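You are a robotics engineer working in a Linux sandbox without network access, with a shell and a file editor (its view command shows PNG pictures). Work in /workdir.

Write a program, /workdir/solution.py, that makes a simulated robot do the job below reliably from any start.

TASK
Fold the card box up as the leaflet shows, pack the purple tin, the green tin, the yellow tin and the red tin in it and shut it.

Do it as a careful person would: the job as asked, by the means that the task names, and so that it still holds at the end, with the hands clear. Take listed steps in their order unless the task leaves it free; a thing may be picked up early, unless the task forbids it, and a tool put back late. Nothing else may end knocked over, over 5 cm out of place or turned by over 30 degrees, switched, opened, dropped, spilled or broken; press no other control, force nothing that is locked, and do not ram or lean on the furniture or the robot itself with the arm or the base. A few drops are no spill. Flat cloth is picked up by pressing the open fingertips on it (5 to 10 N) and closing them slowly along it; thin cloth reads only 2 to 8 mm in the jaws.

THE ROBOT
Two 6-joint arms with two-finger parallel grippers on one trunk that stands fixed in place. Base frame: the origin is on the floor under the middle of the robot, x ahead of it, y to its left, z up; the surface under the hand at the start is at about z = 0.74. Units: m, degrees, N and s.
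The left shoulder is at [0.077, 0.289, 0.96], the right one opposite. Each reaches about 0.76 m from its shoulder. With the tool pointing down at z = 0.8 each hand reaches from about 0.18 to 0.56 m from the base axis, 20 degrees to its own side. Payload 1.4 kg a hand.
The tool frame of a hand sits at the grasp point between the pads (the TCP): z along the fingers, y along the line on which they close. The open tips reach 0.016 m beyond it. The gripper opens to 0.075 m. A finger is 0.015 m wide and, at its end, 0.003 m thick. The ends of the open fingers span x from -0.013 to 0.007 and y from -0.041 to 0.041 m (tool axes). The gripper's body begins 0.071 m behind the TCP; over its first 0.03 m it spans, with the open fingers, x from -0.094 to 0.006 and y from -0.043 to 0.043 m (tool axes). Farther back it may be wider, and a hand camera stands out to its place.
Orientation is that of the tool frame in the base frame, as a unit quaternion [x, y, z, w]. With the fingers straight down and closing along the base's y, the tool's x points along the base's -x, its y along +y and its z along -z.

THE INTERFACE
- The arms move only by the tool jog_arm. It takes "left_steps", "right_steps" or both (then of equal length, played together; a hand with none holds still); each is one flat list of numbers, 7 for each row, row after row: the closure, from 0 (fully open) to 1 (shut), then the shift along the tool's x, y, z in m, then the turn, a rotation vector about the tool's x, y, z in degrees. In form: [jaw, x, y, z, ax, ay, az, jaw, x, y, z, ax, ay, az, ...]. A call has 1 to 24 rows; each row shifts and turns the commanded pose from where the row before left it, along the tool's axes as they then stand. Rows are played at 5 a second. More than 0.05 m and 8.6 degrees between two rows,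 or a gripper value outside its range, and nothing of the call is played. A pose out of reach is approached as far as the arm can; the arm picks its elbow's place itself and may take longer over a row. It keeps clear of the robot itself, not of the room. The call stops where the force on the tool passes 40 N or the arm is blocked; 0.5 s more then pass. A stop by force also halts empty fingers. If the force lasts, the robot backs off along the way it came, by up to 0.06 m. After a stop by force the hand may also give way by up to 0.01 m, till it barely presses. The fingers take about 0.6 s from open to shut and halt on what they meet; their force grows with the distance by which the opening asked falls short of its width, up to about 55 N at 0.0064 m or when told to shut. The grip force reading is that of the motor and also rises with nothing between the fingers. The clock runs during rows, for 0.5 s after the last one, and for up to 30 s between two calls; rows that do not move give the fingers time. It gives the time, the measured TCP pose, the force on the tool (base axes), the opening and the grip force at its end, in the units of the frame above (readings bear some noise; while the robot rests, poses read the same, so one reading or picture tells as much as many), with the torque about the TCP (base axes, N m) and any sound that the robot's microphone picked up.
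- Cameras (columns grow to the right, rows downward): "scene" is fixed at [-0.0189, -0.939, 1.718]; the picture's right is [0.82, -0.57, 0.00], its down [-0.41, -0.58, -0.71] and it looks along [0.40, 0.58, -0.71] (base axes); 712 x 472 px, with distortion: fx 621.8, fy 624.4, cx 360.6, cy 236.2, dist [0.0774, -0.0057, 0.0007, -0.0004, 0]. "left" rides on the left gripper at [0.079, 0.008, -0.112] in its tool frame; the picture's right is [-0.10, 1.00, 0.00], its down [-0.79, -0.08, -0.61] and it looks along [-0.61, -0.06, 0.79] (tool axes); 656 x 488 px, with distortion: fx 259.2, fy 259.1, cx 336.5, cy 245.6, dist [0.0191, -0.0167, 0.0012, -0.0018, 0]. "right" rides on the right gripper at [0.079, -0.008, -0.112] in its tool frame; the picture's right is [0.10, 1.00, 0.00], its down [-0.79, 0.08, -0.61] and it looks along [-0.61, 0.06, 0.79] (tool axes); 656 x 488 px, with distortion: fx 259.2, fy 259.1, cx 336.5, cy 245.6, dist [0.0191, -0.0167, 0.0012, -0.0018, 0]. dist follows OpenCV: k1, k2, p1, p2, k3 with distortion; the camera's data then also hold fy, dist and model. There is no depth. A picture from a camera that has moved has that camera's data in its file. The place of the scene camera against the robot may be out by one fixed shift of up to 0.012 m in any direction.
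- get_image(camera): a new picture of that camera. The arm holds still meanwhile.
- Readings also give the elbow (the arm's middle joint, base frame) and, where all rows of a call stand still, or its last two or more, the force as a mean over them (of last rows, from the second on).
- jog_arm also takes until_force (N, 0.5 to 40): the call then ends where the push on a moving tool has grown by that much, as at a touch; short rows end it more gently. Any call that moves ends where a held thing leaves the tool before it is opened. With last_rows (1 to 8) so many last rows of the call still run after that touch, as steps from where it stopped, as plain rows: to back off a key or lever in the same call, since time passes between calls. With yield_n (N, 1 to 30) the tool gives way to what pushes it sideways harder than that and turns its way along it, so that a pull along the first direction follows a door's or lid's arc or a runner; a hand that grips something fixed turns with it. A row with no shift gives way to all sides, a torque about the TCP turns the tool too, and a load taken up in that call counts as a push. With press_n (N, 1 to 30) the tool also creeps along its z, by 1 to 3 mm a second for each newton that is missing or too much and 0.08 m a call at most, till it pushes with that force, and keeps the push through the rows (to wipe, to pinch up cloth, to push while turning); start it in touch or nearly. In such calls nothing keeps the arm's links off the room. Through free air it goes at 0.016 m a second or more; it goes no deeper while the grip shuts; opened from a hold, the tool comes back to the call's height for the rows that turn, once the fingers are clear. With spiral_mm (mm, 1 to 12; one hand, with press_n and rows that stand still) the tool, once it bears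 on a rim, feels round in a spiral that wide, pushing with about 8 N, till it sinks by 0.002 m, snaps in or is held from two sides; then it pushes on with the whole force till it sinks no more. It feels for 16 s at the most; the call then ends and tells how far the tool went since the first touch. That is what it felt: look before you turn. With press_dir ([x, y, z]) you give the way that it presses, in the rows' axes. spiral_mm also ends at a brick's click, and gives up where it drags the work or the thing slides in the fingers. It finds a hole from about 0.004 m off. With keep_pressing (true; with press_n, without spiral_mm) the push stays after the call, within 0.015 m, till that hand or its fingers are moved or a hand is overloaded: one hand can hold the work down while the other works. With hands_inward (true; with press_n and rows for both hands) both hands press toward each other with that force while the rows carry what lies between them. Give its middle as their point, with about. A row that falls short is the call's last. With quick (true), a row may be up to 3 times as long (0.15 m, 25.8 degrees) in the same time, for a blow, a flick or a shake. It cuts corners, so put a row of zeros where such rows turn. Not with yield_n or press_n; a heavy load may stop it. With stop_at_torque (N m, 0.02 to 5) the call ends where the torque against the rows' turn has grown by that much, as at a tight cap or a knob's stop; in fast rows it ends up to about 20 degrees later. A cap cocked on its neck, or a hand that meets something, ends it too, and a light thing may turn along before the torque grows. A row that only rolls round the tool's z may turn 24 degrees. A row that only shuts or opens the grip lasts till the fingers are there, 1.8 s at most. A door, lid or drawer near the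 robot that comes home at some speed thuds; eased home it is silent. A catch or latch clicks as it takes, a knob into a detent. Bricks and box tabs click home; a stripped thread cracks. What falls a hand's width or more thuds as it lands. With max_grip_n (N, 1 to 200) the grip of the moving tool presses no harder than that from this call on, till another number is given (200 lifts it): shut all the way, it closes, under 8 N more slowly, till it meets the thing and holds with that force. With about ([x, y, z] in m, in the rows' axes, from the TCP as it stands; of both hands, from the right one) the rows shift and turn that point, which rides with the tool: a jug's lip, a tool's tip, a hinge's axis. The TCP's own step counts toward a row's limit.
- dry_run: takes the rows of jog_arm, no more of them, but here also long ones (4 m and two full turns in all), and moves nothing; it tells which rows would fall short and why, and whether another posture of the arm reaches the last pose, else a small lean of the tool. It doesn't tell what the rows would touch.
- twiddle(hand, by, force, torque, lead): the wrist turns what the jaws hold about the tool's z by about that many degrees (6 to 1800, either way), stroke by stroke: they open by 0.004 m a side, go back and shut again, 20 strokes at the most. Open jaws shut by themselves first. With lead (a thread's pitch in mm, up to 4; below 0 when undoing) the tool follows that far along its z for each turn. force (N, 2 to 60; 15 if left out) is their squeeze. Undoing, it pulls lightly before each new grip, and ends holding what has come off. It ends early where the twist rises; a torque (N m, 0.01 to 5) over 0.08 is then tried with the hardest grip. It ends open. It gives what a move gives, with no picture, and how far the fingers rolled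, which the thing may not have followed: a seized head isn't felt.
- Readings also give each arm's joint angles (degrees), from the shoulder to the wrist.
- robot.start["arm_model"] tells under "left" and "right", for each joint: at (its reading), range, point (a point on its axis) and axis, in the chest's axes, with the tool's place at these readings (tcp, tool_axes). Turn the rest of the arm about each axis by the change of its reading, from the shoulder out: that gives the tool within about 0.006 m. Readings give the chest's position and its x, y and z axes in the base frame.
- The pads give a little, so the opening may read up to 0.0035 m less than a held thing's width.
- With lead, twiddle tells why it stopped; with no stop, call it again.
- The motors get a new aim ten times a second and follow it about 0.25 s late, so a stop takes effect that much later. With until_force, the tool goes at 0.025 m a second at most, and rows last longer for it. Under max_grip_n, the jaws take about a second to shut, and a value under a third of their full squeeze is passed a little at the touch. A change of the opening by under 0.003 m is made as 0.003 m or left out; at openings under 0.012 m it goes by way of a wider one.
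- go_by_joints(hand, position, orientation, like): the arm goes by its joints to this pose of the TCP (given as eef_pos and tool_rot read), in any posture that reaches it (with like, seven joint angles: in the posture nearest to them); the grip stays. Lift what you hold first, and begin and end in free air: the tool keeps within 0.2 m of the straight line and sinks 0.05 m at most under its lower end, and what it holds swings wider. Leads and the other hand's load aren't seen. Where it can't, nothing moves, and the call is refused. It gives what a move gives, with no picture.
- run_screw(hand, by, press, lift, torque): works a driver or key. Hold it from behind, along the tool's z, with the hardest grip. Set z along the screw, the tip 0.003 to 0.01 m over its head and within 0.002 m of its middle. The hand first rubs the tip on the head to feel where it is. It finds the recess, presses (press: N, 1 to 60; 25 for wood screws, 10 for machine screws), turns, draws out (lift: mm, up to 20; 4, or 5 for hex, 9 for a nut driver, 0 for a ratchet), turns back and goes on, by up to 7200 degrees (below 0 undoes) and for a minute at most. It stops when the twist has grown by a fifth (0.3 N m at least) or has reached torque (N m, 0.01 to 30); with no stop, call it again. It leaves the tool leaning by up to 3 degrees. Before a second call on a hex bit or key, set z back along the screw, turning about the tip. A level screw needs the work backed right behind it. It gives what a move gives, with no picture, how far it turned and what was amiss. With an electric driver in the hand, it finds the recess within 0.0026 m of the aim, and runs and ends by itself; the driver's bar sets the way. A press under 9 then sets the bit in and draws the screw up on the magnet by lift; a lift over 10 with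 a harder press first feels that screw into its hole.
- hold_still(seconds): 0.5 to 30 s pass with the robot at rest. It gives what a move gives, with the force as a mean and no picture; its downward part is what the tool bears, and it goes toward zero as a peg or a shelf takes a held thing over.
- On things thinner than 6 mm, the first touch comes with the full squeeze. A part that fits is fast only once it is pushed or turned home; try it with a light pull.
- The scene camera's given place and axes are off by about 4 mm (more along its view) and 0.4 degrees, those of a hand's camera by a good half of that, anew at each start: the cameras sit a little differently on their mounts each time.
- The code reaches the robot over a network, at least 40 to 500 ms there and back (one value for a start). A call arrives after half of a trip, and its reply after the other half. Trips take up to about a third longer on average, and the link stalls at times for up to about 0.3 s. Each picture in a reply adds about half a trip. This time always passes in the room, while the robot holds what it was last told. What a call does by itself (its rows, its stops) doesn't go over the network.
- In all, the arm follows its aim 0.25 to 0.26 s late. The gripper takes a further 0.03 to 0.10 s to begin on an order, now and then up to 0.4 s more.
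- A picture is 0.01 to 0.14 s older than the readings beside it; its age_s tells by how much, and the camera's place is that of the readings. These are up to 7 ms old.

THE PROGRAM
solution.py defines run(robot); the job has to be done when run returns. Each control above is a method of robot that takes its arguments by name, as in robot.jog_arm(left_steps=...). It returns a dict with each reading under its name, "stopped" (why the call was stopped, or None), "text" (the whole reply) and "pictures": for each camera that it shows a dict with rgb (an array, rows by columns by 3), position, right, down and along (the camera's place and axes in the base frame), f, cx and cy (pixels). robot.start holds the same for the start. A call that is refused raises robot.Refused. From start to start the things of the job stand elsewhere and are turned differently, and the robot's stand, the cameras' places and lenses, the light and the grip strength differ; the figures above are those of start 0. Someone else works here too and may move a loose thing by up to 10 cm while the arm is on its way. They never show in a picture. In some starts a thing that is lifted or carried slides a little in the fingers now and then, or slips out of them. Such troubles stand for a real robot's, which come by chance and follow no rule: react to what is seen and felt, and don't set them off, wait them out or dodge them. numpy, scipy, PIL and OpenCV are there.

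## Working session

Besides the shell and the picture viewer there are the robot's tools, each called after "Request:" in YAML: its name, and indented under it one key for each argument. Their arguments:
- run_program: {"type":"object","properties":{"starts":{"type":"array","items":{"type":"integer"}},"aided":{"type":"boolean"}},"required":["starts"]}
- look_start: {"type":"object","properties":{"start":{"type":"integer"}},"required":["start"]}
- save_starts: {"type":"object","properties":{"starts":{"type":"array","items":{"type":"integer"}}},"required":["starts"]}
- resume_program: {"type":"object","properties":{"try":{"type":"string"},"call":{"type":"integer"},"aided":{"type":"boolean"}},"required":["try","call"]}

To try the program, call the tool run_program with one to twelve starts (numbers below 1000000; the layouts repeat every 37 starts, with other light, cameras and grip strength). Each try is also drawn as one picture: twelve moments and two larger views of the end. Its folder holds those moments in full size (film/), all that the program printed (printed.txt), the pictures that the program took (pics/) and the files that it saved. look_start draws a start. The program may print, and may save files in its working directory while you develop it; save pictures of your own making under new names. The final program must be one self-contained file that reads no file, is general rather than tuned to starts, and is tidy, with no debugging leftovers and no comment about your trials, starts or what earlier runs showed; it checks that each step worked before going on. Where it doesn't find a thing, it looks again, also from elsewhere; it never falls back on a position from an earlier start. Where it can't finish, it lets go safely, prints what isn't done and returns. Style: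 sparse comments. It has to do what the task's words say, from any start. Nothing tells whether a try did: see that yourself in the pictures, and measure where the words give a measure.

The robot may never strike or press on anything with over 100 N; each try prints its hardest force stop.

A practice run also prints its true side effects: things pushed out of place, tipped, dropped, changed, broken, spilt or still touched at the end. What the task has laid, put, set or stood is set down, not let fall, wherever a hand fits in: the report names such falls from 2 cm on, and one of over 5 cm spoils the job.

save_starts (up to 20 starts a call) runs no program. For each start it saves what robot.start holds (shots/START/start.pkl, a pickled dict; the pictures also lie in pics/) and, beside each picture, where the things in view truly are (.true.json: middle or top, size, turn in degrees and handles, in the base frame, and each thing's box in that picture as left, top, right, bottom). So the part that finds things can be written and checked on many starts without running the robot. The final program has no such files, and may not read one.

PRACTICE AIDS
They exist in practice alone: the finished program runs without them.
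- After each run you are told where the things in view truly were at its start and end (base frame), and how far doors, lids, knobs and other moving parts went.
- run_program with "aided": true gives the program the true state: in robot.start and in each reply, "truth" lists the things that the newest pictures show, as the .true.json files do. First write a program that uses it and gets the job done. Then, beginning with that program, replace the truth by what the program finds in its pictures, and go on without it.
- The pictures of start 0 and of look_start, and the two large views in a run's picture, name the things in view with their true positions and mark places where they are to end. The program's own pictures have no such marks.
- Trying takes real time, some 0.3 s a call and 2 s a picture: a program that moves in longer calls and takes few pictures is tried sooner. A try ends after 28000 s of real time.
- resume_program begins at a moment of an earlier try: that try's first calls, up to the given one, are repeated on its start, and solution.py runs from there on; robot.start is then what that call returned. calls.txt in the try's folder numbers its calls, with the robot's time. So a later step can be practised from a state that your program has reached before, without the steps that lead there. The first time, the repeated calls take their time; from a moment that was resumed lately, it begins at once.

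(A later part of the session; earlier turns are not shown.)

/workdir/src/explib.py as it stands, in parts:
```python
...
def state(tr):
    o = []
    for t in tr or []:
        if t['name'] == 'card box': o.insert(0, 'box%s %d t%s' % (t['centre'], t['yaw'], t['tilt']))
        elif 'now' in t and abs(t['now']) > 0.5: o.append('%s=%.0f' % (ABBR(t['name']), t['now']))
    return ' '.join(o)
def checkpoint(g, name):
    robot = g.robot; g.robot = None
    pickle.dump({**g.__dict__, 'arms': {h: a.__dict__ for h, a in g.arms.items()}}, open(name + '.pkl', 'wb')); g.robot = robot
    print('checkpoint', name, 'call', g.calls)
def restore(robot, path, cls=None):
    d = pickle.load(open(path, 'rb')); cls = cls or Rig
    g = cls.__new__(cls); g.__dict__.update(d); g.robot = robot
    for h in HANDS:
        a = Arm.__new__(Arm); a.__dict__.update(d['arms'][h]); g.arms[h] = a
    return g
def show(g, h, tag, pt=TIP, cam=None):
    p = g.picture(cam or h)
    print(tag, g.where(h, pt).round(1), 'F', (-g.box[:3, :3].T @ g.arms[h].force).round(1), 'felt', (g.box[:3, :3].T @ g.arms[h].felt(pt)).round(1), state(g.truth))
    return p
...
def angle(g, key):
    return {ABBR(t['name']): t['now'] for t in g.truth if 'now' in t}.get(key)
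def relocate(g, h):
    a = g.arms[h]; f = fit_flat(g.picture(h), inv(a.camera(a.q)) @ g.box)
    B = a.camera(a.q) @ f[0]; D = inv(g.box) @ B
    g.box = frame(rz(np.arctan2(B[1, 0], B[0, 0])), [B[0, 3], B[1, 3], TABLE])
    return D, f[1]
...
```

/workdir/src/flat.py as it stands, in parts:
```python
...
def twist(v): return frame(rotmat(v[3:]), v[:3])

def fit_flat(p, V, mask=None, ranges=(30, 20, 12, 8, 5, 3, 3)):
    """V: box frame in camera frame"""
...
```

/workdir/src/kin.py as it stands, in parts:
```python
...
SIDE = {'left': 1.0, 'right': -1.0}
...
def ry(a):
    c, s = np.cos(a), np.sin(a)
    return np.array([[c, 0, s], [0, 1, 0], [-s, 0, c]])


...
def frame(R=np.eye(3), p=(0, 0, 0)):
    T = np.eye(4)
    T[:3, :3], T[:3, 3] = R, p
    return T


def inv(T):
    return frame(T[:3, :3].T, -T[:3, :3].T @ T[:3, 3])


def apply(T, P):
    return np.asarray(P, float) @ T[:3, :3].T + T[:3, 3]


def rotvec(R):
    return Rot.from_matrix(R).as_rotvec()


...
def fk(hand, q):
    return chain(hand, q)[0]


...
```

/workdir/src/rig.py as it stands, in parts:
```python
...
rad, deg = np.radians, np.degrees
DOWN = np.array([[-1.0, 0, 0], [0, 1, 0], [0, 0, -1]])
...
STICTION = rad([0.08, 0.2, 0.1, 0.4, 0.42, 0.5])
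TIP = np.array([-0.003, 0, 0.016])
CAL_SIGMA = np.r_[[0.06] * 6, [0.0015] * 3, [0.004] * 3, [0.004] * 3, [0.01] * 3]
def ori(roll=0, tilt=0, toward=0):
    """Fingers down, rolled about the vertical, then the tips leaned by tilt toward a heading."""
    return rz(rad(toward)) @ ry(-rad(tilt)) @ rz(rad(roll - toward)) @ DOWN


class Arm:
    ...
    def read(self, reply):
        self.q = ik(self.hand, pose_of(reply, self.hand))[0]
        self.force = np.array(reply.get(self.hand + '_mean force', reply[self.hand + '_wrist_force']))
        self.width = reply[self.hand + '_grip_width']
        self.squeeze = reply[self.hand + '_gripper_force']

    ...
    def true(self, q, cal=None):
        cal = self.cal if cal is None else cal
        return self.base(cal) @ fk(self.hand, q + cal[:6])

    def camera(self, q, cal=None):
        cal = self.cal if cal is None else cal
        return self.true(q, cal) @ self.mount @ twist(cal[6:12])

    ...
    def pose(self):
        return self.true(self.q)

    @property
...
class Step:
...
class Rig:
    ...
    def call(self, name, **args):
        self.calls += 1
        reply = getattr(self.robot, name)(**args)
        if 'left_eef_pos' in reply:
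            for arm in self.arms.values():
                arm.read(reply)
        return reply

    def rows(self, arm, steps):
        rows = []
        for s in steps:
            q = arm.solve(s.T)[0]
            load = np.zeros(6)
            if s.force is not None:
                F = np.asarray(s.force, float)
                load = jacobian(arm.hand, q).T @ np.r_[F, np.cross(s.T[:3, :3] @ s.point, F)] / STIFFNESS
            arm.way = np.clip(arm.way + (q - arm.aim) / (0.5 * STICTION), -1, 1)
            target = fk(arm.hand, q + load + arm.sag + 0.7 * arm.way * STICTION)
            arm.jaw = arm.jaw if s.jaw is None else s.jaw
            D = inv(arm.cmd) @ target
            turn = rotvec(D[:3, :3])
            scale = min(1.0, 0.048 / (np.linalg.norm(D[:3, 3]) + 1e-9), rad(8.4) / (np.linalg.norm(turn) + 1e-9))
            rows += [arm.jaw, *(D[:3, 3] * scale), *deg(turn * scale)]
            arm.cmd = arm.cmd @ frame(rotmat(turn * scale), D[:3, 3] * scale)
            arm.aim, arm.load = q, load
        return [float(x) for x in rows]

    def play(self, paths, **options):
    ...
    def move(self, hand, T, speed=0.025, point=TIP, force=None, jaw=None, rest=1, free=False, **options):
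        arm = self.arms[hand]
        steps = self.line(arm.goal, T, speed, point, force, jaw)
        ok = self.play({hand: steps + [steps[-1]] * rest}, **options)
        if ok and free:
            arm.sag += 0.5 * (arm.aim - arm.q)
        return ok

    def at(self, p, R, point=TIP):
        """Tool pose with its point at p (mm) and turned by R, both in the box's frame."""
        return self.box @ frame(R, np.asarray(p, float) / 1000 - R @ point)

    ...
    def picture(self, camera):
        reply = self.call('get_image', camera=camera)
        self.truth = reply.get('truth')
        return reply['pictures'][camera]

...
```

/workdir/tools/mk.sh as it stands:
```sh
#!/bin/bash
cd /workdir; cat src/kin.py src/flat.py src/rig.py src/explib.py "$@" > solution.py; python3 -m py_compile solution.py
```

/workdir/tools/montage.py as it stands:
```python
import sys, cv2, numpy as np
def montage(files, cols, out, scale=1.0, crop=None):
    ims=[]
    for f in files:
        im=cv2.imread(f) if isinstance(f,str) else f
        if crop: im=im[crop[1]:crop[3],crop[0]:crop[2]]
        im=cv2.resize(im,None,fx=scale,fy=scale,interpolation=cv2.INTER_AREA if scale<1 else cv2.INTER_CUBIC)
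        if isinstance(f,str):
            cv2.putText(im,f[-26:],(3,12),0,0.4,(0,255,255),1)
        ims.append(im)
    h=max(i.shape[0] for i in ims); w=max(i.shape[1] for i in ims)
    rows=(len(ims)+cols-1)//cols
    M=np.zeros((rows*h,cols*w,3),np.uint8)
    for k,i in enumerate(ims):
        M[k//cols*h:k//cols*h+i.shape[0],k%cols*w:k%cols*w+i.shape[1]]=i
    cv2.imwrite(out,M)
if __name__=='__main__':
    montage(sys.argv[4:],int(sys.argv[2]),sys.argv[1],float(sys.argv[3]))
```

Request:
resume_program:
  try: "017_start1"
  call: 63
  aided: true

```text
start 1: the program ran to its end; ended at 136 s after 33 calls; force stops 0; side effects: none; picture: runs/018_start1/film.png
truly, at the start (base frame, m): card box middle [0.372, -0.068, 0.741], turned 170.0 degrees; purple tin middle [0.247, 0.244, 0.75], turned 68.0 degrees; card box inside top [0.372, -0.07, 0.743], turned 170.0 degrees; green tin middle [0.344, 0.269, 0.75], turned -8.0 degrees; yellow tin middle [0.422, 0.243, 0.75], turned -84.0 degrees; red tin middle [0.509, 0.229, 0.75], turned -97.0 degrees; card box right side middle [0.262, -0.049, 0.741], turned to 0.0 degrees (shut 90.0, open 0.0); card box right front ear middle [0.281, 0.061, 0.741], turned to -0.0 degrees (shut 90.0, open 0.0); card box front wall middle [0.392, 0.042, 0.741], turned to -0.0 degrees (shut 90.0, open 0.0); card box wall top middle [0.396, 0.071, 0.741], turned to -0.0 degrees (shut 90.0, open 0.0); card box right back ear middle [0.243, -0.16, 0.741], turned to 0.0 degrees (shut 90.0, open 0.0); card box inner wall middle [0.401, 0.099, 0.741], turned to -0.0 degrees (shut 90.0, open 0.0); card box back wall middle [0.353, -0.179, 0.741], turned to -0.0 degrees (shut 90.0, open 0.0); card box left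 side middle [0.483, -0.087, 0.741], turned to 0.0 degrees (shut 90.0, open 0.0); card box left front ear middle [0.502, 0.023, 0.741], turned to -0.0 degrees (shut 90.0, open 0.0); card box right lid wing middle [0.234, -0.27, 0.741], turned to 0.0 degrees (shut 90.0, open 0.0)
truly, at the end (base frame, m): card box middle [0.375, -0.068, 0.742], turned 170.0 degrees; purple tin middle [0.247, 0.244, 0.75], turned 68.0 degrees; card box inside top [0.375, -0.07, 0.743], turned 170.0 degrees; red tin middle [0.509, 0.229, 0.75], turned -97.0 degrees; card box right side middle [0.265, -0.049, 0.745], turned to 8.8 degrees (shut 90.0, open 0.0); card box right front ear middle [0.285, 0.062, 0.745], turned to 0.1 degrees (shut 90.0, open 0.0); card box right back ear middle [0.246, -0.159, 0.745], turned to 0.1 degrees (shut 90.0, open 0.0); card box inner wall middle [0.404, 0.099, 0.742], turned to -0.0 degrees (shut 90.0, open 0.0); card box wall top middle [0.4, 0.071, 0.742], turned to -0.0 degrees (shut 90.0, open 0.0); card box front wall middle [0.395, 0.042, 0.742], turned to 0.1 degrees (shut 90.0, open 0.0); card box back wall middle [0.356, -0.179, 0.742], turned to 0.1 degrees (shut 90.0, open 0.0); card box right lid wing middle [0.237, -0.27, 0.742], turned to 0.0 degrees (shut 90.0, open 0.0); card box left front ear middle [0.505, 0.023, 0.742], turned to 0.1 degrees (shut 90.0, open 0.0); card box lid middle [0.338, -0.284, 0.742], turned to -0.1 degrees (shut 90.0, open 0.0); card box left side middle [0.486, -0.087, 0.742], turned to 0.0 degrees (shut 90.0, open 0.0); card box left back ear middle [0.466, -0.198, 0.742], turned to 0.0 degrees (shut 90.0, open 0.0)
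truly, parts that move: card box right side turns from 90 (shut) to 0 (open) degrees: 0 at the start, 0 to 25.8 on the way, 8.8 at the end; card box right front ear turns from 90 (shut) to 0 (open) degrees: -0 at the start, -0 to 0.1 on the way, 0.1 at the end; card box front wall turns from 90 (shut) to 0 (open) degrees: -0 at the start, -0 to 0.1 on the way, 0.1 at the end; card box wall top turns from 90 (shut) to 0 (open) degrees: -0 at the start, -0 to -0 on the way, -0 at the end; card box right back ear turns from 90 (shut) to 0 (open) degrees: 0 at the start, 0 to 0.1 on the way, 0.1 at the end; card box inner wall turns from 90 (shut) to 0 (open) degrees: -0 at the start, -0 to -0 on the way, -0 at the end; card box back wall turns from 90 (shut) to 0 (open) degrees: -0 at the start, -0 to 0.1 on the way, 0.1 at the end; card box left side turns from 90 (shut) to 0 (open) degrees: 0 at the start, 0 to 0 on the way, 0 at the end
down w 74.7 f 0.1 F [ 0.3 -0.9  8.4] [-62.7 -20.2   6.8] box[0.372, -0.068, 0.742] 170 t0 rs=5
press w 74.7 f 0.0 F [-0.9  2.1 26.3] [-65.  -22.9   1.8] box[0.372, -0.068, 0.741] 170 t0 rs=5
squeeze w 70.7 f 11.2 F [-0.2  1.5 27.2] [-65.6 -23.    1.6] box[0.372, -0.068, 0.741] 170 t0 rs=6
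2 w 70.7 f 10.5 F [-0.8  1.3 29.4] [-65.7 -23.4   1.1] box[0.372, -0.068, 0.741] 170 t0 rs=8
4 w 70.7 f 9.6 F [-1.3  1.2 29.1] [-65.5 -23.2   1. ] box[0.372, -0.068, 0.741] 170 t0 rs=11
6 w 67.7 f 13.6 F [-1.7  1.7 28.5] [-67.6 -23.6   1.1] box[0.372, -0.068, 0.741] 170 t0 rs=12
8 w 67.7 f 13.3 F [-1.2  1.1 28.3] [-67.5 -23.5   1.1] box[0.372, -0.068, 0.741] 170 t0 rs=14
10 w 67.3 f 12.1 F [-1.5  1.2 29.9] [-67.6 -23.3   1.1] box[0.372, -0.068, 0.741] 170 t0 rs=17
12 w 67.3 f 10.8 F [ 0.2  0.9 29.9] [-67.4 -23.8   0.9] box[0.372, -0.068, 0.741] 170 t0 rs=19
14 w 67.0 f 9.7 F [-0.1  1.8 28.3] [-67.3 -23.9   1.1] box[0.372, -0.068, 0.741] 170 t0 rs=22
16 w 64.0 f 6.6 F [-1.2  2.2 30. ] [-68.9 -23.2   1.8] box[0.373, -0.068, 0.741] 170 t0 rs=25
18 w 60.7 f 4.0 F [-0.9  1.2 29.8] [-70.9 -22.8   1.9] box[0.374, -0.068, 0.741] 170 t0 rs=26
20 w 55.9 f 0.0 F [ 0.6  1.6 28.8] [-72.9 -21.7   2.4] box[0.375, -0.068, 0.741] 170 t0 rs=9
open w 74.4 f 0.0 F [ 0.2  3.8 15.4] [-71.  -21.5   4.5] box[0.375, -0.068, 0.741] 170 t0 rs=9
off w 75.1 f 0.1 F [ 2.2  2.4 -0.3] [-66.3 -20.1  68. ] box[0.375, -0.068, 0.742] 170 t0 rs=9
checkpoint side call 96
```

```bash
cd /workdir; python3 - <<'EOF'
import sys,glob; sys.path.insert(0,'tools')
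from montage import montage
f=sorted(glob.glob('runs/018_start1/pics/*left.png')); print(len(f))
montage(f[-9:-1],4,'tmp/m.png',3.5,crop=(275,175,385,285))
EOF
```

```text
16
```

View /workdir/tmp/m.png

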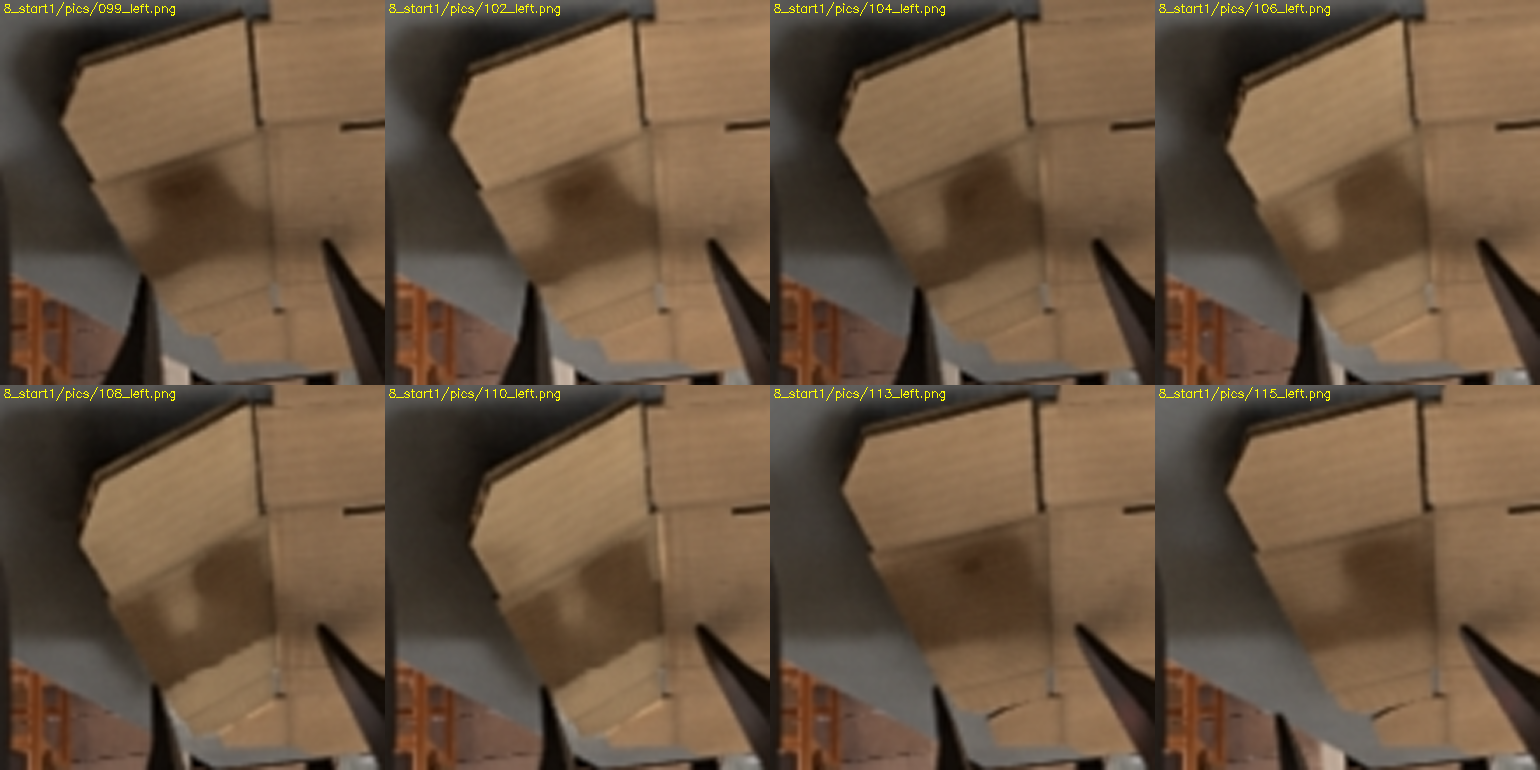

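```bash
cd /workdir
cat > tmp/e6.py <<'EOF'
def run(robot):
    g=restore(robot,'/workdir/runs/018_start1/side.pkl')
    r=g.arms['right']; relocate(g,'right'); X=g.box[:3,:3]
    Y=-40; lean=10
    R=ry(-rad(lean))@ori(90,25,90); PAD=np.array([0.007,0.0375,0.016])
    g.move('right',g.at([-150,Y,40],R,PAD),free=True,point=PAD)
    RL=ori(-90,35,-90)
    g.move('left',g.at([-10,50,60],RL),free=True); g.move('left',g.at([-10,50,10],RL),speed=0.01,free=True)
    g.move('left',g.at([-10,50,4],RL),force=X@[-2,0,-22],rest=2); show(g,'left','hold')
    checkpoint(g,'hold')
    def tip(a,s=8):
        a=rad(a); c=np.array([-86.5-51*np.cos(a)-1.5*np.sin(a),Y,1.5+51*np.sin(a)-1.5*np.cos(a)])
        if deg(a)>80: return np.array([-86.5-43*np.cos(a)-1.5*np.sin(a),Y,1.5+43*np.sin(a)-1.5*np.cos(a)])
        p=c+s*np.array([np.sin(rad(lean)),0,-np.cos(rad(lean))]); p[2]=max(p[2],3); return p
    def F(a): return X@(np.array([np.sin(rad(a)),0,np.cos(rad(a))])*4+max(0,1-a/50)*12*np.array([np.cos(rad(a)),0,-np.sin(rad(a))]))
    g.move('right',g.at([-143,Y,3.5],R,PAD),speed=0.008,point=PAD)
    g.move('right',g.at(tip(9),R,PAD),speed=0.002,point=PAD,force=X@[8,0,0]); show(g,'right','at',PAD)
    a0=9
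    for top in (20,30,45,60,75,90,105,120):
        g.play({'right':[Step(g.at(tip(a),R,PAD),F(a),PAD) for a in np.arange(a0+3,top+.1,3)]}); show(g,'right',top,PAD); a0=top
        if top in (60,90,120):
            a=angle(g,'rs')
            g.play({'right':[Step(g.at(tip(b),R,PAD),None,PAD) for b in np.arange(top,top-45,-5)]}); show(g,'right','  back',PAD)
            g.play({'right':[Step(g.at(tip(b),R,PAD),F(b),PAD) for b in np.arange(top-40,top+1,5)]}) if top<120 else None
    g.move('right',g.at([-150,Y,70],R,PAD),point=PAD); show(g,'right','off',PAD)
    g.call('hold_still',seconds=20); show(g,'right','later',PAD)
    checkpoint(g,'side')
EOF
tools/mk.sh tmp/e6.py
```

```text
(no output)
```

Request:
resume_program:
  try: "018_start1"
  call: 96
  aided: true

```text
start 1: the program ran to its end; ended at 201 s after 37 calls; force stops 0; side effects: tin box is still touched; picture: runs/019_start1/film.png
truly, at the start (base frame, m): card box middle [0.372, -0.068, 0.741], turned 170.0 degrees; purple tin middle [0.247, 0.244, 0.75], turned 68.0 degrees; card box inside top [0.372, -0.07, 0.743], turned 170.0 degrees; green tin middle [0.344, 0.269, 0.75], turned -8.0 degrees; yellow tin middle [0.422, 0.243, 0.75], turned -84.0 degrees; red tin middle [0.509, 0.229, 0.75], turned -97.0 degrees; card box right side middle [0.262, -0.049, 0.741], turned to 0.0 degrees (shut 90.0, open 0.0); card box right front ear middle [0.281, 0.061, 0.741], turned to -0.0 degrees (shut 90.0, open 0.0); card box front wall middle [0.392, 0.042, 0.741], turned to -0.0 degrees (shut 90.0, open 0.0); card box wall top middle [0.396, 0.071, 0.741], turned to -0.0 degrees (shut 90.0, open 0.0); card box right back ear middle [0.243, -0.16, 0.741], turned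 to 0.0 degrees (shut 90.0, open 0.0); card box inner wall middle [0.401, 0.099, 0.741], turned to -0.0 degrees (shut 90.0, open 0.0); card box back wall middle [0.353, -0.179, 0.741], turned to -0.0 degrees (shut 90.0, open 0.0); card box left side middle [0.483, -0.087, 0.741], turned to 0.0 degrees (shut 90.0, open 0.0); card box left front ear middle [0.502, 0.023, 0.741], turned to -0.0 degrees (shut 90.0, open 0.0); card box right lid wing middle [0.234, -0.27, 0.741], turned to 0.0 degrees (shut 90.0, open 0.0)
truly, at the end (base frame, m): card box middle [0.377, -0.068, 0.741], turned 170.0 degrees; purple tin middle [0.247, 0.244, 0.75], turned 68.0 degrees; card box inside top [0.376, -0.07, 0.743], turned 170.0 degrees; green tin middle [0.344, 0.269, 0.75], turned -8.0 degrees; yellow tin middle [0.422, 0.243, 0.75], turned -84.0 degrees; card box front wall middle [0.395, 0.043, 0.742], turned to 0.1 degrees (shut 90.0, open 0.0); card box wall top middle [0.4, 0.071, 0.742], turned to -0.0 degrees (shut 90.0, open 0.0); card box right side middle [0.267, -0.05, 0.748], turned to 15.4 degrees (shut 90.0, open 0.0); card box inner wall middle [0.405, 0.099, 0.742], turned to -0.0 degrees (shut 90.0, open 0.0); card box right front ear middle [0.286, 0.061, 0.748], turned to 0.1 degrees (shut 90.0, open 0.0); card box right back ear middle [0.249, -0.16, 0.748], turned to 0.1 degrees (shut 90.0, open 0.0); card box left front ear middle [0.506, 0.024, 0.742], turned to 0.1 degrees (shut 90.0, open 0.0); card box left side middle [0.487, -0.087, 0.742], turned to 0.0 degrees (shut 90.0, open 0.0); card box back wall middle [0.358, -0.179, 0.741], turned to 0.0 degrees (shut 90.0, open 0.0); card box right lid wing middle [0.239, -0.271, 0.742], turned to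 0.0 degrees (shut 90.0, open 0.0); card box left back ear middle [0.469, -0.197, 0.742], turned to 0.0 degrees (shut 90.0, open 0.0)
truly, parts that move: card box right side turns from 90 (shut) to 0 (open) degrees: 0 at the start, 0 to 49.5 on the way, 15.4 at the end; card box right front ear turns from 90 (shut) to 0 (open) degrees: -0 at the start, -0 to 0.1 on the way, 0.1 at the end; card box front wall turns from 90 (shut) to 0 (open) degrees: -0 at the start, -0 to 0.1 on the way, 0.1 at the end; card box wall top turns from 90 (shut) to 0 (open) degrees: -0 at the start, -0 to -0 on the way, -0 at the end; card box right back ear turns from 90 (shut) to 0 (open) degrees: 0 at the start, 0 to 0.1 on the way, 0.1 at the end; card box inner wall turns from 90 (shut) to 0 (open) degrees: -0 at the start, -0 to -0 on the way, -0 at the end; card box back wall turns from 90 (shut) to 0 (open) degrees: -0 at the start, -0 to 0.1 on the way, 0 at the end; card box left side turns from 90 (shut) to 0 (open) degrees: 0 at the start, 0 to 0 on the way, 0 at the end
hold [-19.8  55.1   1. ] F [ -0.7  -1.1 -27. ] felt [ -0.9  -0.4 -21.6] box[0.375, -0.068, 0.741] 170 t0 rs=9
checkpoint hold call 102
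at [-127.4  -41.7    3.4] F [ 16.7  15.6 -12.8] felt [ 5.4  1.4 -1.4] box[0.377, -0.068, 0.741] 170 t0 rs=10
20 [-126.4  -41.3    6.9] F [6.8 2.3 1.4] felt [ 3.5 -4.  17.7] box[0.377, -0.068, 0.741] 170 t0 rs=12
30 [-124.   -41.5   16.4] F [5.5 0.7 3.4] felt [ 3.5 -1.   7.1] box[0.377, -0.068, 0.741] 170 t0 rs=24
45 [-119.9  -41.1   26.6] F [ 3.5 -0.9  5.6] felt [ 0.3 -5.6 21.6] box[0.377, -0.068, 0.741] 170 t0 rs=36
60 [-112.   -41.3   35.9] F [4.4 0.8 3.6] felt [ 2.1 -2.7 11.6] box[0.377, -0.068, 0.741] 170 t0 rs=50
  back [-131.7  -39.5    9.8] F [-1.7  1.  -4.2] felt [ 0.2  2.1 -6.4] box[0.377, -0.068, 0.741] 170 t0 rs=6
75 [-81.  -31.1  46.5] F [ 1.5  2.  -0.7] felt [-1.8 -2.6  5.6] box[0.377, -0.068, 0.741] 170 t0 rs=15
90 [-68.2 -32.8  48.6] F [ 0.9  1.1 -1.2] felt [-2.2 -2.6  5.7] box[0.377, -0.068, 0.741] 170 t0 rs=15
  back [-119.2  -39.6   31.5] F [-1.  -0.1 -1.3] felt [-0.  -0.5  1.2] box[0.377, -0.068, 0.741] 170 t0 rs=15
105 [-57.9 -35.6  46.8] F [ 1.5  1.8 -0.2] felt [-1.1 -0.6  0.7] box[0.377, -0.068, 0.741] 170 t0 rs=15
120 [-49.5 -38.3  41.6] F [1.7 1.4 0. ] felt [-1.3 -0.7  2.7] box[0.377, -0.068, 0.741] 170 t0 rs=15
  back [-94.5 -39.9  42.3] F [-1.1 -0.7  0.2] felt [-0.6 -1.5  5.1] box[0.377, -0.068, 0.741] 170 t0 rs=15
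off [-146.9  -35.4   69.8] F [-1.1 -0.9  0.8] felt [-0.9 -2.7  4.2] box[0.377, -0.068, 0.741] 170 t0 rs=15
later [-147.6  -36.3   69.8] F [-0.8 -0.7  0.6] felt [-0.9 -2.6  4.5] box[0.377, -0.068, 0.741] 170 t0 rs=15
checkpoint side call 133
```

```bash
cd /workdir
cat > tmp/e7.py <<'EOF'
def run(robot):
    g=restore(robot,'/workdir/runs/013_start1/free.pkl')
    X=g.box[:3,:3]; out=[]
    g.move('left',frame(DOWN,[0.3,0.33,0.97]))
    for h,cases in (('right',((ori(90),[-20,-20]),(ori(60,30,70),[0,-20]),(ori(20,25,0),[20,0]))),('left',((ori(-90,35,-90),[0,30]),(ori(-40,15,-40),[0,20])))):
        a=g.arms[h]
        def rec(tag):
            f=fit_flat(g.picture(h),inv(a.camera(a.q))@g.box)
            if f: out.append(dict(h=h,tag=tag,q=a.q,strain=a.strain,cal=a.cal,V=f[0],n=f[1],cov=f[3],cam=a.camera(a.q),force=a.force,mount=a.mount,box=state(g.truth)))
        for k,(R,p) in enumerate(cases):
            g.move(h,g.at(p+[60],R),free=True,jaw=0.3); g.move(h,g.at(p+[14],R),free=True); rec((k,None))
            z=5+7*np.sqrt(1-R[2,2]**2)
            for F in ([0,0,-10],[0,0,-25],[5,0,-25],[-5,0,-25],[0,5,-25],[0,-5,-25],[0,0,-12]):
                g.move(h,g.at(p+[z],R),force=X@F,speed=0.005,rest=2); rec((k,F))
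            g.move(h,g.at(p+[14],R),free=True); rec((k,None))
        g.move(h,g.at([0,0,120],DOWN)); g.move(h,frame(DOWN,[0.3,0.33*SIDE[h],0.97]))
    pickle.dump((out,g.box),open('flex.pkl','wb'))
    print([o['box'] for o in out[::9]])
EOF
tools/mk.sh tmp/e7.py
```

```text
(no output)
```

Request:
resume_program:
  try: "013_start1"
  call: 39
  aided: true

```text
start 1: the program ran to its end; ended at 178 s after 100 calls; force stops 0; side effects: none; picture: runs/020_start1/film.png
truly, at the start (base frame, m): card box middle [0.372, -0.068, 0.741], turned 170.0 degrees; purple tin middle [0.247, 0.244, 0.75], turned 68.0 degrees; card box inside top [0.372, -0.07, 0.743], turned 170.0 degrees; green tin middle [0.344, 0.269, 0.75], turned -8.0 degrees; yellow tin middle [0.422, 0.243, 0.75], turned -84.0 degrees; red tin middle [0.509, 0.229, 0.75], turned -97.0 degrees; card box right side middle [0.262, -0.049, 0.741], turned to 0.0 degrees (shut 90.0, open 0.0); card box right front ear middle [0.281, 0.061, 0.741], turned to -0.0 degrees (shut 90.0, open 0.0); card box front wall middle [0.392, 0.042, 0.741], turned to -0.0 degrees (shut 90.0, open 0.0); card box wall top middle [0.396, 0.071, 0.741], turned to -0.0 degrees (shut 90.0, open 0.0); card box right back ear middle [0.243, -0.16, 0.741], turned to 0.0 degrees (shut 90.0, open 0.0); card box inner wall middle [0.401, 0.099, 0.741], turned to -0.0 degrees (shut 90.0, open 0.0); card box back wall middle [0.353, -0.179, 0.741], turned to -0.0 degrees (shut 90.0, open 0.0); card box left side middle [0.483, -0.087, 0.741], turned to 0.0 degrees (shut 90.0, open 0.0); card box left front ear middle [0.502, 0.023, 0.741], turned to -0.0 degrees (shut 90.0, open 0.0); card box right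 lid wing middle [0.234, -0.27, 0.741], turned to 0.0 degrees (shut 90.0, open 0.0)
truly, at the end (base frame, m): card box middle [0.373, -0.068, 0.742], turned 170.0 degrees; purple tin middle [0.247, 0.244, 0.75], turned 68.0 degrees; card box inside top [0.373, -0.07, 0.743], turned 170.0 degrees; green tin middle [0.344, 0.269, 0.75], turned -8.0 degrees; yellow tin middle [0.422, 0.243, 0.75], turned -84.0 degrees; red tin middle [0.509, 0.229, 0.75], turned -97.0 degrees; card box lid flap middle [0.319, -0.385, 0.741], turned to 0.0 degrees (shut 90.0, open 0.0); card box lid middle [0.336, -0.284, 0.742], turned to -0.0 degrees (shut 90.0, open 0.0); card box right lid wing middle [0.235, -0.27, 0.742], turned to 0.0 degrees (shut 90.0, open 0.0); card box left lid wing middle [0.436, -0.305, 0.742], turned to 0.0 degrees (shut 90.0, open 0.0); card box back wall middle [0.354, -0.179, 0.742], turned to 0.0 degrees (shut 90.0, open 0.0); card box right back ear middle [0.244, -0.159, 0.742], turned to 0.0 degrees (shut 90.0, open 0.0); card box left back ear middle [0.465, -0.197, 0.742], turned to 0.0 degrees (shut 90.0, open 0.0); bronze sculpture middle [0.287, -0.653, 1.132], turned 180.0 degrees; card box inner wall middle [0.402, 0.099, 0.742], turned to -0.0 degrees (shut 90.0, open 0.0); card box wall top middle [0.397, 0.071, 0.742], turned to -0.0 degrees (shut 90.0, open 0.0)
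truly, parts that move: card box right side turns from 90 (shut) to 0 (open) degrees: 0 at the start, 0 to 0 on the way, 0 at the end; card box right front ear turns from 90 (shut) to 0 (open) degrees: -0 at the start, -0 to -0 on the way, 0 at the end; card box front wall turns from 90 (shut) to 0 (open) degrees: -0 at the start, -0 to -0 on the way, 0 at the end; card box wall top turns from 90 (shut) to 0 (open) degrees: -0 at the start, -0 to -0 on the way, -0 at the end; card box right back ear turns from 90 (shut) to 0 (open) degrees: 0 at the start, 0 to 0 on the way, 0 at the end; card box inner wall turns from 90 (shut) to 0 (open) degrees: -0 at the start, -0 to -0 on the way, -0 at the end; card box back wall turns from 90 (shut) to 0 (open) degrees: -0 at the start, -0 to -0 on the way, 0 at the end; card box left side turns from 90 (shut) to 0 (open) degrees: 0 at the start, 0 to 0 on the way, 0 at the end
['box[0.372, -0.068, 0.742] 170 t0', 'box[0.372, -0.069, 0.742] 170 t0', 'box[0.373, -0.068, 0.742] 170 t0', 'box[0.373, -0.068, 0.742] 170 t0', 'box[0.373, -0.068, 0.742] 170 t0']
```

```bash
cd /workdir; cat > tmp/a3.py <<'EOF'
import pickle
exec(open('src/kin.py').read()+open('src/flat.py').read()+open('src/rig.py').read())
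np.set_printoptions(precision=1,suppress=True,linewidth=160)
out,box=pickle.load(open('runs/020_start1/flex.pkl','rb'))
rows=[]
for o in out:
    a=Arm.__new__(Arm); a.hand=o['h']; a.cal=o['cal']; a.mount=o['mount']; o['a']=a
    Tt=inv(o['V'])@inv(a.mount@twist(a.cal[6:12])); Tm=inv(box)@a.true(o['q'])
    o['Tt']=Tt
def err(o,c):
    Tm=inv(box)@o['a'].true(o['q']-c*o['strain']); Tt=o['Tt']
    return np.r_[(apply(Tt,TIP)-apply(Tm,TIP))*1000, deg(rotvec(Tt[:3,:3]@Tm[:3,:3].T))]
def res(c):
    r=[]
    for key in {(o['h'],o['tag'][0]) for o in out}:
        E=np.array([err(o,c) for o in out if (o['h'],o['tag'][0])==key and o['n']>50]); r.append(((E-E.mean(0))*[1,1,1,3,3,3]).ravel())
    return np.concatenate(r)
s=least_squares(res,np.full(6,0.3),loss='soft_l1'); print(s.x.round(2).tolist(), res(s.x).std(), res(np.zeros(6)).std())
for o in out: print(o['h'][0],o['tag'],o['n'],err(o,np.zeros(6)),err(o,s.x),deg(o['strain']))
EOF
python3 tmp/a3.py
```

```text
[0.22, 0.36, 0.34, 0.16, 0.14, -0.08] 0.7857567265279283 2.1341975813207354
r (0, None) 90 [-0.2 -0.4 -1.3  0.1 -0.7 -0.1] [-0.3 -0.5 -1.8  0.1 -0.7 -0.1] [ 0.1  0.2  0.1 -0.5  0.2 -0.4]
r (0, [0, 0, -10]) 94 [-0.9 -0.4 -0.2 -0.1 -1.   0. ] [-1.8 -0.8 -2.1 -0.1 -0.8  0.1] [ 0.2  0.6  0.5 -1.7 -0.7 -0.4]
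r (0, [0, 0, -25]) 96 [ 0.5  1.3  1.6  0.  -1.3  0.1] [-1.5  0.8 -2.2  0.1 -0.8  0.1] [ 0.   1.2  0.8 -2.8 -2.8 -0.3]
r (0, [5, 0, -25]) 96 [-1.9  1.5  1.   0.  -0.8  0.2] [-1.1  2.4 -2.6  0.3 -0.9  0.1] [-0.1  1.3  0.4 -5.5 -0.2 -1.3]
r (0, [-5, 0, -25]) 96 [ 3.1  2.1  2.2  0.2 -1.7  0.2] [-1.5  0.4 -1.7  0.  -0.6  0.2] [ 0.1  1.2  1.   0.1 -5.5  0.8]
r (0, [0, 5, -25]) 95 [-0.6 -1.   1.3 -0.4 -1.   0.1] [-1.4  1.9 -2.6  0.4 -0.7  0.1] [ 0.2  1.1  0.5 -6.5 -5.  -0.3]
r (0, [0, -5, -25]) 96 [ 2.2  4.7  2.   0.6 -1.6  0.2] [-0.8  0.8 -1.4 -0.  -1.   0.1] [-0.2  1.2  1.1  0.8 -0.7 -0.1]
r (0, [0, 0, -12]) 96 [-1.  -0.   0.1 -0.1 -1.   0.2] [-2.2 -0.7 -1.9 -0.  -0.8  0.1] [-0.1  0.4  0.9 -2.1 -1.5 -0.4]
r (0, None) 90 [-1.9  0.3 -2.1 -0.1 -0.8  0. ] [-1.7  0.5 -1.5 -0.  -0.8  0. ] [ 0.  -0.2 -0.1  0.4  0.  -0.2]
r (1, None) 139 [ 0.4  1.7  0.3 -0.1 -0.3 -0.2] [-0.2  1.6 -0.2 -0.1 -0.3 -0.1] [ 0.2  0.1  0.3 -0.6 -0.1  0.4]
r (1, [0, 0, -10]) 140 [ 2.   1.5  2.5  0.1 -0.5 -0.3] [-0.8 -1.3 -1.1 -0.6  0.1 -0.4] [0.1 1.2 0.3 2.6 0.9 0.4]
r (1, [0, 0, -25]) 140 [ 7.2  7.5  8.9  1.2 -1.8 -0.1] [ 1.4  1.4  3.5 -0.2 -0.5 -0.2] [0.  1.4 0.5 7.8 2.  0.2]
r (1, [5, 0, -25]) 138 [ 2.3  6.   6.2  0.8 -1.  -0. ] [-0.9  0.5  1.2 -0.4 -0.2 -0.4] [-0.2  1.5  0.4  4.4  3.9 -0.6]
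r (1, [-5, 0, -25]) 139 [ 9.5  6.5  8.5  1.  -2.3 -0.4] [ 0.3 -1.5  1.6 -0.6 -0.3 -0.4] [-0.1  1.6  1.  10.8 -0.6  1.2]
r (1, [0, 5, -25]) 141 [ 5.1  3.8  5.5  0.5 -1.3 -0.3] [ 0.  -0.3  0.4 -0.5 -0.2 -0.2] [ 0.   1.7  0.3  4.9 -0.5  0.8]
r (1, [0, -5, -25]) 137 [ 7.3  9.1  9.1  1.4 -1.9  0.1] [ 0.5  0.4  2.2 -0.6 -0.3 -0.3] [-0.2  1.7  0.5 11.1  4.3  0.1]
r (1, [0, 0, -12]) 138 [ 1.5  2.6  2.6  0.1 -0.6 -0.2] [-1.5 -0.4 -1.3 -0.7  0.2 -0.2] [-0.1  1.5 -0.1  3.9  0.5  0.7]
r (1, None) 137 [-0.2  0.7 -0.6 -0.4 -0.  -0.4] [ 0.2  1.1 -0.  -0.3 -0.1 -0.3] [-0.1 -0.1 -0.3  0.6 -0.4  0.2]
r (2, None) 87 [-0.8 -0.3 -1.2 -0.1 -0.2 -0.1] [-0.6 -0.2 -1.7 -0.2 -0.2 -0.1] [ 0.   0.4 -0.2 -0.4  0.4  0.2]
r (2, [0, 0, -10]) 88 [ 0.8  0.3  2.2  0.1 -0.6 -0.1] [-1.6 -2.1 -1.7 -0.4 -0.  -0. ] [ 0.   1.2  0.7 -0.  -1.   0.4]
r (2, [0, 0, -25]) 87 [ 6.2  3.7  8.6  0.8 -1.6 -0.3] [ 1.3 -0.8  3.3  0.1 -0.4 -0.2] [-0.1  1.4  1.2  2.4 -3.3  0.7]
r (2, [5, 0, -25]) 86 [ 1.6  3.4  7.1  0.5 -1.  -0. ] [-1.5 -0.2  2.4 -0.  -0.4  0. ] [-0.1  1.1  1.5 -0.8 -1.   0.3]
r (2, [-5, 0, -25]) 89 [ 7.6  4.2  9.1  0.8 -2.1 -0.8] [ 0.3 -1.1  3.  -0.2 -0.4 -0.6] [ 0.1  1.6  1.1  5.7 -5.5  0.4]
r (2, [0, 5, -25]) 89 [ 3.7 -0.5  7.2  0.3 -1.2 -0.2] [-0.3 -1.6  2.4  0.2 -0.2  0. ] [ 0.1  1.3  0.9 -1.  -5.6  0.8]
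r (2, [0, -5, -25]) 92 [ 6.4  5.9  9.3  1.5 -1.7  0.1] [ 0.2 -1.5  3.7  0.1 -0.4  0. ] [-0.   1.5  1.4  6.1 -0.8 -1. ]
r (2, [0, 0, -12]) 89 [ 2.2 -0.4  4.1  0.3 -0.7  0.1] [-0.7 -3.   0.4 -0.2 -0.2  0.1] [ 0.1  0.9  1.1 -0.  -1.  -0.2]
r (2, None) 89 [-1.4 -0.4 -0.6 -0.1 -0.   0. ] [-1.2 -0.3 -0.2 -0.1 -0.1  0. ] [ 0.  -0.2  0.2 -0.3  0.4  0. ]
l (0, None) 94 [ 2.   0.3 -1.1  0.1 -0.1  0.1] [ 1.8  0.1 -1.7  0.  -0.1  0. ] [-0.1  0.3 -0.  -0.3  0.2  0.2]
l (0, [0, 0, -10]) 88 [ 2.4 -1.4  0.8 -0.2 -0.2 -0. ] [ 0.1  0.5 -2.7  0.4  0.2  0. ] [-0.3  1.   0.2  2.  -2.1 -0.2]
l (0, [0, 0, -25]) 91 [ 6.9 -3.5  4.6 -0.9 -1.3 -0. ] [ 1.2  1.9 -2.8  0.6 -0.1  0.1] [-0.2  1.8  0.7  5.6 -5.3 -0.2]
l (0, [5, 0, -25]) 90 [ 2.3 -6.1  2.8 -0.8 -0.3 -0.3] [-0.9 -1.2 -4.1  0.6  0.2  0. ] [-0.2  1.5  1.1  1.3 -7.2  0.7]
l (0, [-5, 0, -25]) 86 [10.7 -5.6  5.8 -1.  -1.5  0. ] [ 1.2  0.9 -2.5  0.6  0.5  0. ] [-0.3  1.7  1.3  9.3 -3.1 -1.3]
l (0, [0, 5, -25]) 90 [ 7.9 -7.2  6.8 -1.2 -1.6 -0.1] [ 1.4  0.4 -1.2  0.7 -0.3  0.2] [ 0.   1.6  1.   7.8 -7.9 -0.4]
l (0, [0, -5, -25]) 87 [ 6.4 -3.2  3.8 -0.5 -0.8  0.1] [ 1.4  0.5 -2.6  0.4  0.2  0.1] [-0.2  1.6  0.7  3.4 -2.2 -0.3]
l (0, [0, 0, -12]) 83 [ 3.5 -2.1  1.2 -0.4 -0.4 -0. ] [ 0.4  0.8 -3.   0.3  0.3  0.1] [ 0.   0.9  0.7  1.8 -2.1 -0.3]
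l (0, None) 91 [ 1.2 -0.9 -2.4  0.2 -0.   0.2] [ 1.7 -1.  -1.9  0.1 -0.1  0.2] [ 0.1 -0.1 -0.2  0.1  0.3  0. ]
l (1, None) 158 [-0.   0.4 -0.8 -0.3 -0.4  0.2] [-0.2  0.6 -1.4 -0.2 -0.5  0.2] [-0.1  0.1  0.3 -0.6 -0.5 -0.4]
l (1, [0, 0, -10]) 147 [ 0.7  0.1  0.6 -0.3 -0.4  0.2] [-0.8  1.4 -2.1  0.  -0.1  0.2] [-0.1  0.9  0.2  0.4 -0.5 -0.4]
l (1, [0, 0, -25]) 149 [ 4.3 -2.   4.1 -0.8 -1.1  0.4] [-0.1  1.9 -1.6 -0.  -0.1  0.4] [ 0.   1.7  0.7  2.6 -0.3 -0.5]
l (1, [5, 0, -25]) 147 [-0.5 -2.3  2.7 -0.5 -0.6  0. ] [-2.3  0.4 -2.5  0.1 -0.3  0.1] [-0.   1.5  0.9 -1.4 -2.4  0.2]
l (1, [-5, 0, -25]) 149 [ 7.7 -2.2  5.9 -0.8 -1.8  0.4] [ 0.1  2.7 -0.1  0.2 -0.2  0.3] [-0.1  1.5  1.1  6.1  1.8 -0.9]
l (1, [0, 5, -25]) 149 [ 4.5 -6.   4.5 -1.2 -1.5  0.1] [-1.3  0.4 -1.9  0.2 -0.4  0.2] [ 0.   1.7  1.   5.3 -3.   0.4]
l (1, [0, -5, -25]) 147 [ 3.4  0.9  3.1 -0.2 -1.   0.4] [-0.   2.1 -2.2  0.  -0.2  0.2] [-0.2  1.6  0.8 -0.6  2.3 -1.2]
l (1, [0, 0, -12]) 147 [ 0.4 -0.6  0.9 -0.4 -0.6  0.1] [-1.9  1.2 -2.2 -0.  -0.2  0. ] [-0.1  0.7  0.8  0.1 -0.2 -0.3]
l (1, None) 153 [-2.  -0.  -2.5 -0.  -0.3  0.1] [-1.8 -0.2 -1.6 -0.1 -0.4  0. ] [-0.1 -0.4  0.1  0.1 -0.3 -0.4]
```

```bash
cd /workdir; python3 - <<'EOF'
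s=open('src/rig.py').read()
s=s.replace("TIP = np","FLEX = np.array([0.25, 0.38, 0.38, 0.18, 0.18, 0.05])\nTIP = np",1)
s=s.replace("        return self.true(self.q)\n","        return self.true(self.links)\n\n    @property\n    def links(self):\n        strain = self.strain\n        return self.q - FLEX * (strain - np.clip(strain, -STICTION, STICTION))\n")
s=s.replace("fk(arm.hand, q + load + arm.sag","fk(arm.hand, q + load * (1 + FLEX) + arm.sag")
open('src/rig.py','w').write(s)
s=open('src/explib.py').read()
s=s.replace("a.camera(a.q)","a.camera(a.links)")
open('src/explib.py','w').write(s)
EOF
cat > tmp/e6.py <<'EOF'
def run(robot):
    g=restore(robot,'/workdir/runs/019_start1/hold.pkl')
    r=g.arms['right']; X=g.box[:3,:3]
    Y=-40; lean=10
    R=ry(-rad(lean))@ori(90,25,90); PAD=np.array([0.007,0.0375,0.016])
    def tip(a,s=13):
        a=rad(a); c=np.array([-86.5-51*np.cos(a)-1.5*np.sin(a),Y,1.5+51*np.sin(a)-1.5*np.cos(a)])
        if deg(a)>80: return np.array([-86.5-38*np.cos(a)-1.5*np.sin(a),Y,1.5+38*np.sin(a)-1.5*np.cos(a)])
        s=min(s,(c[2]-2.5)/np.cos(rad(lean)))
        return c+s*np.array([np.sin(rad(lean)),0,-np.cos(rad(lean))])
    def F(a): return X@(np.array([np.sin(rad(a)),0,np.cos(rad(a))])*min(5,a/6)*(1 if a<80 else 1.3)+max(0,1-a/60)*14*np.array([np.cos(rad(a)),0,-np.sin(rad(a))]))
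    g.move('right',g.at([-143,Y,3.],R,PAD),speed=0.008,point=PAD)
    g.move('right',g.at(tip(9),R,PAD),speed=0.002,point=PAD,force=X@[8,0,0]); show(g,'right','at',PAD)
    a0=9
    for top in (30,45,60,75,90,105,120,135):
        g.play({'right':[Step(g.at(tip(a),R,PAD),F(a),PAD) for a in np.arange(a0+3,top+.1,3)]}); show(g,'right',top,PAD); a0=top
        if top in (60,90,105,120,135):
            P=tip(top); P[0]-=35; P[2]=min(P[2],15)
            g.move('right',g.at(P,R,PAD),point=PAD,speed=0.01); show(g,'right','  back',PAD)
            a0=3*int(angle(g,'rs')/3)
    g.call('hold_still',seconds=20); show(g,'right','later',PAD)
    checkpoint(g,'side')
EOF
tools/mk.sh tmp/e6.py
```

```text
(no output)
```

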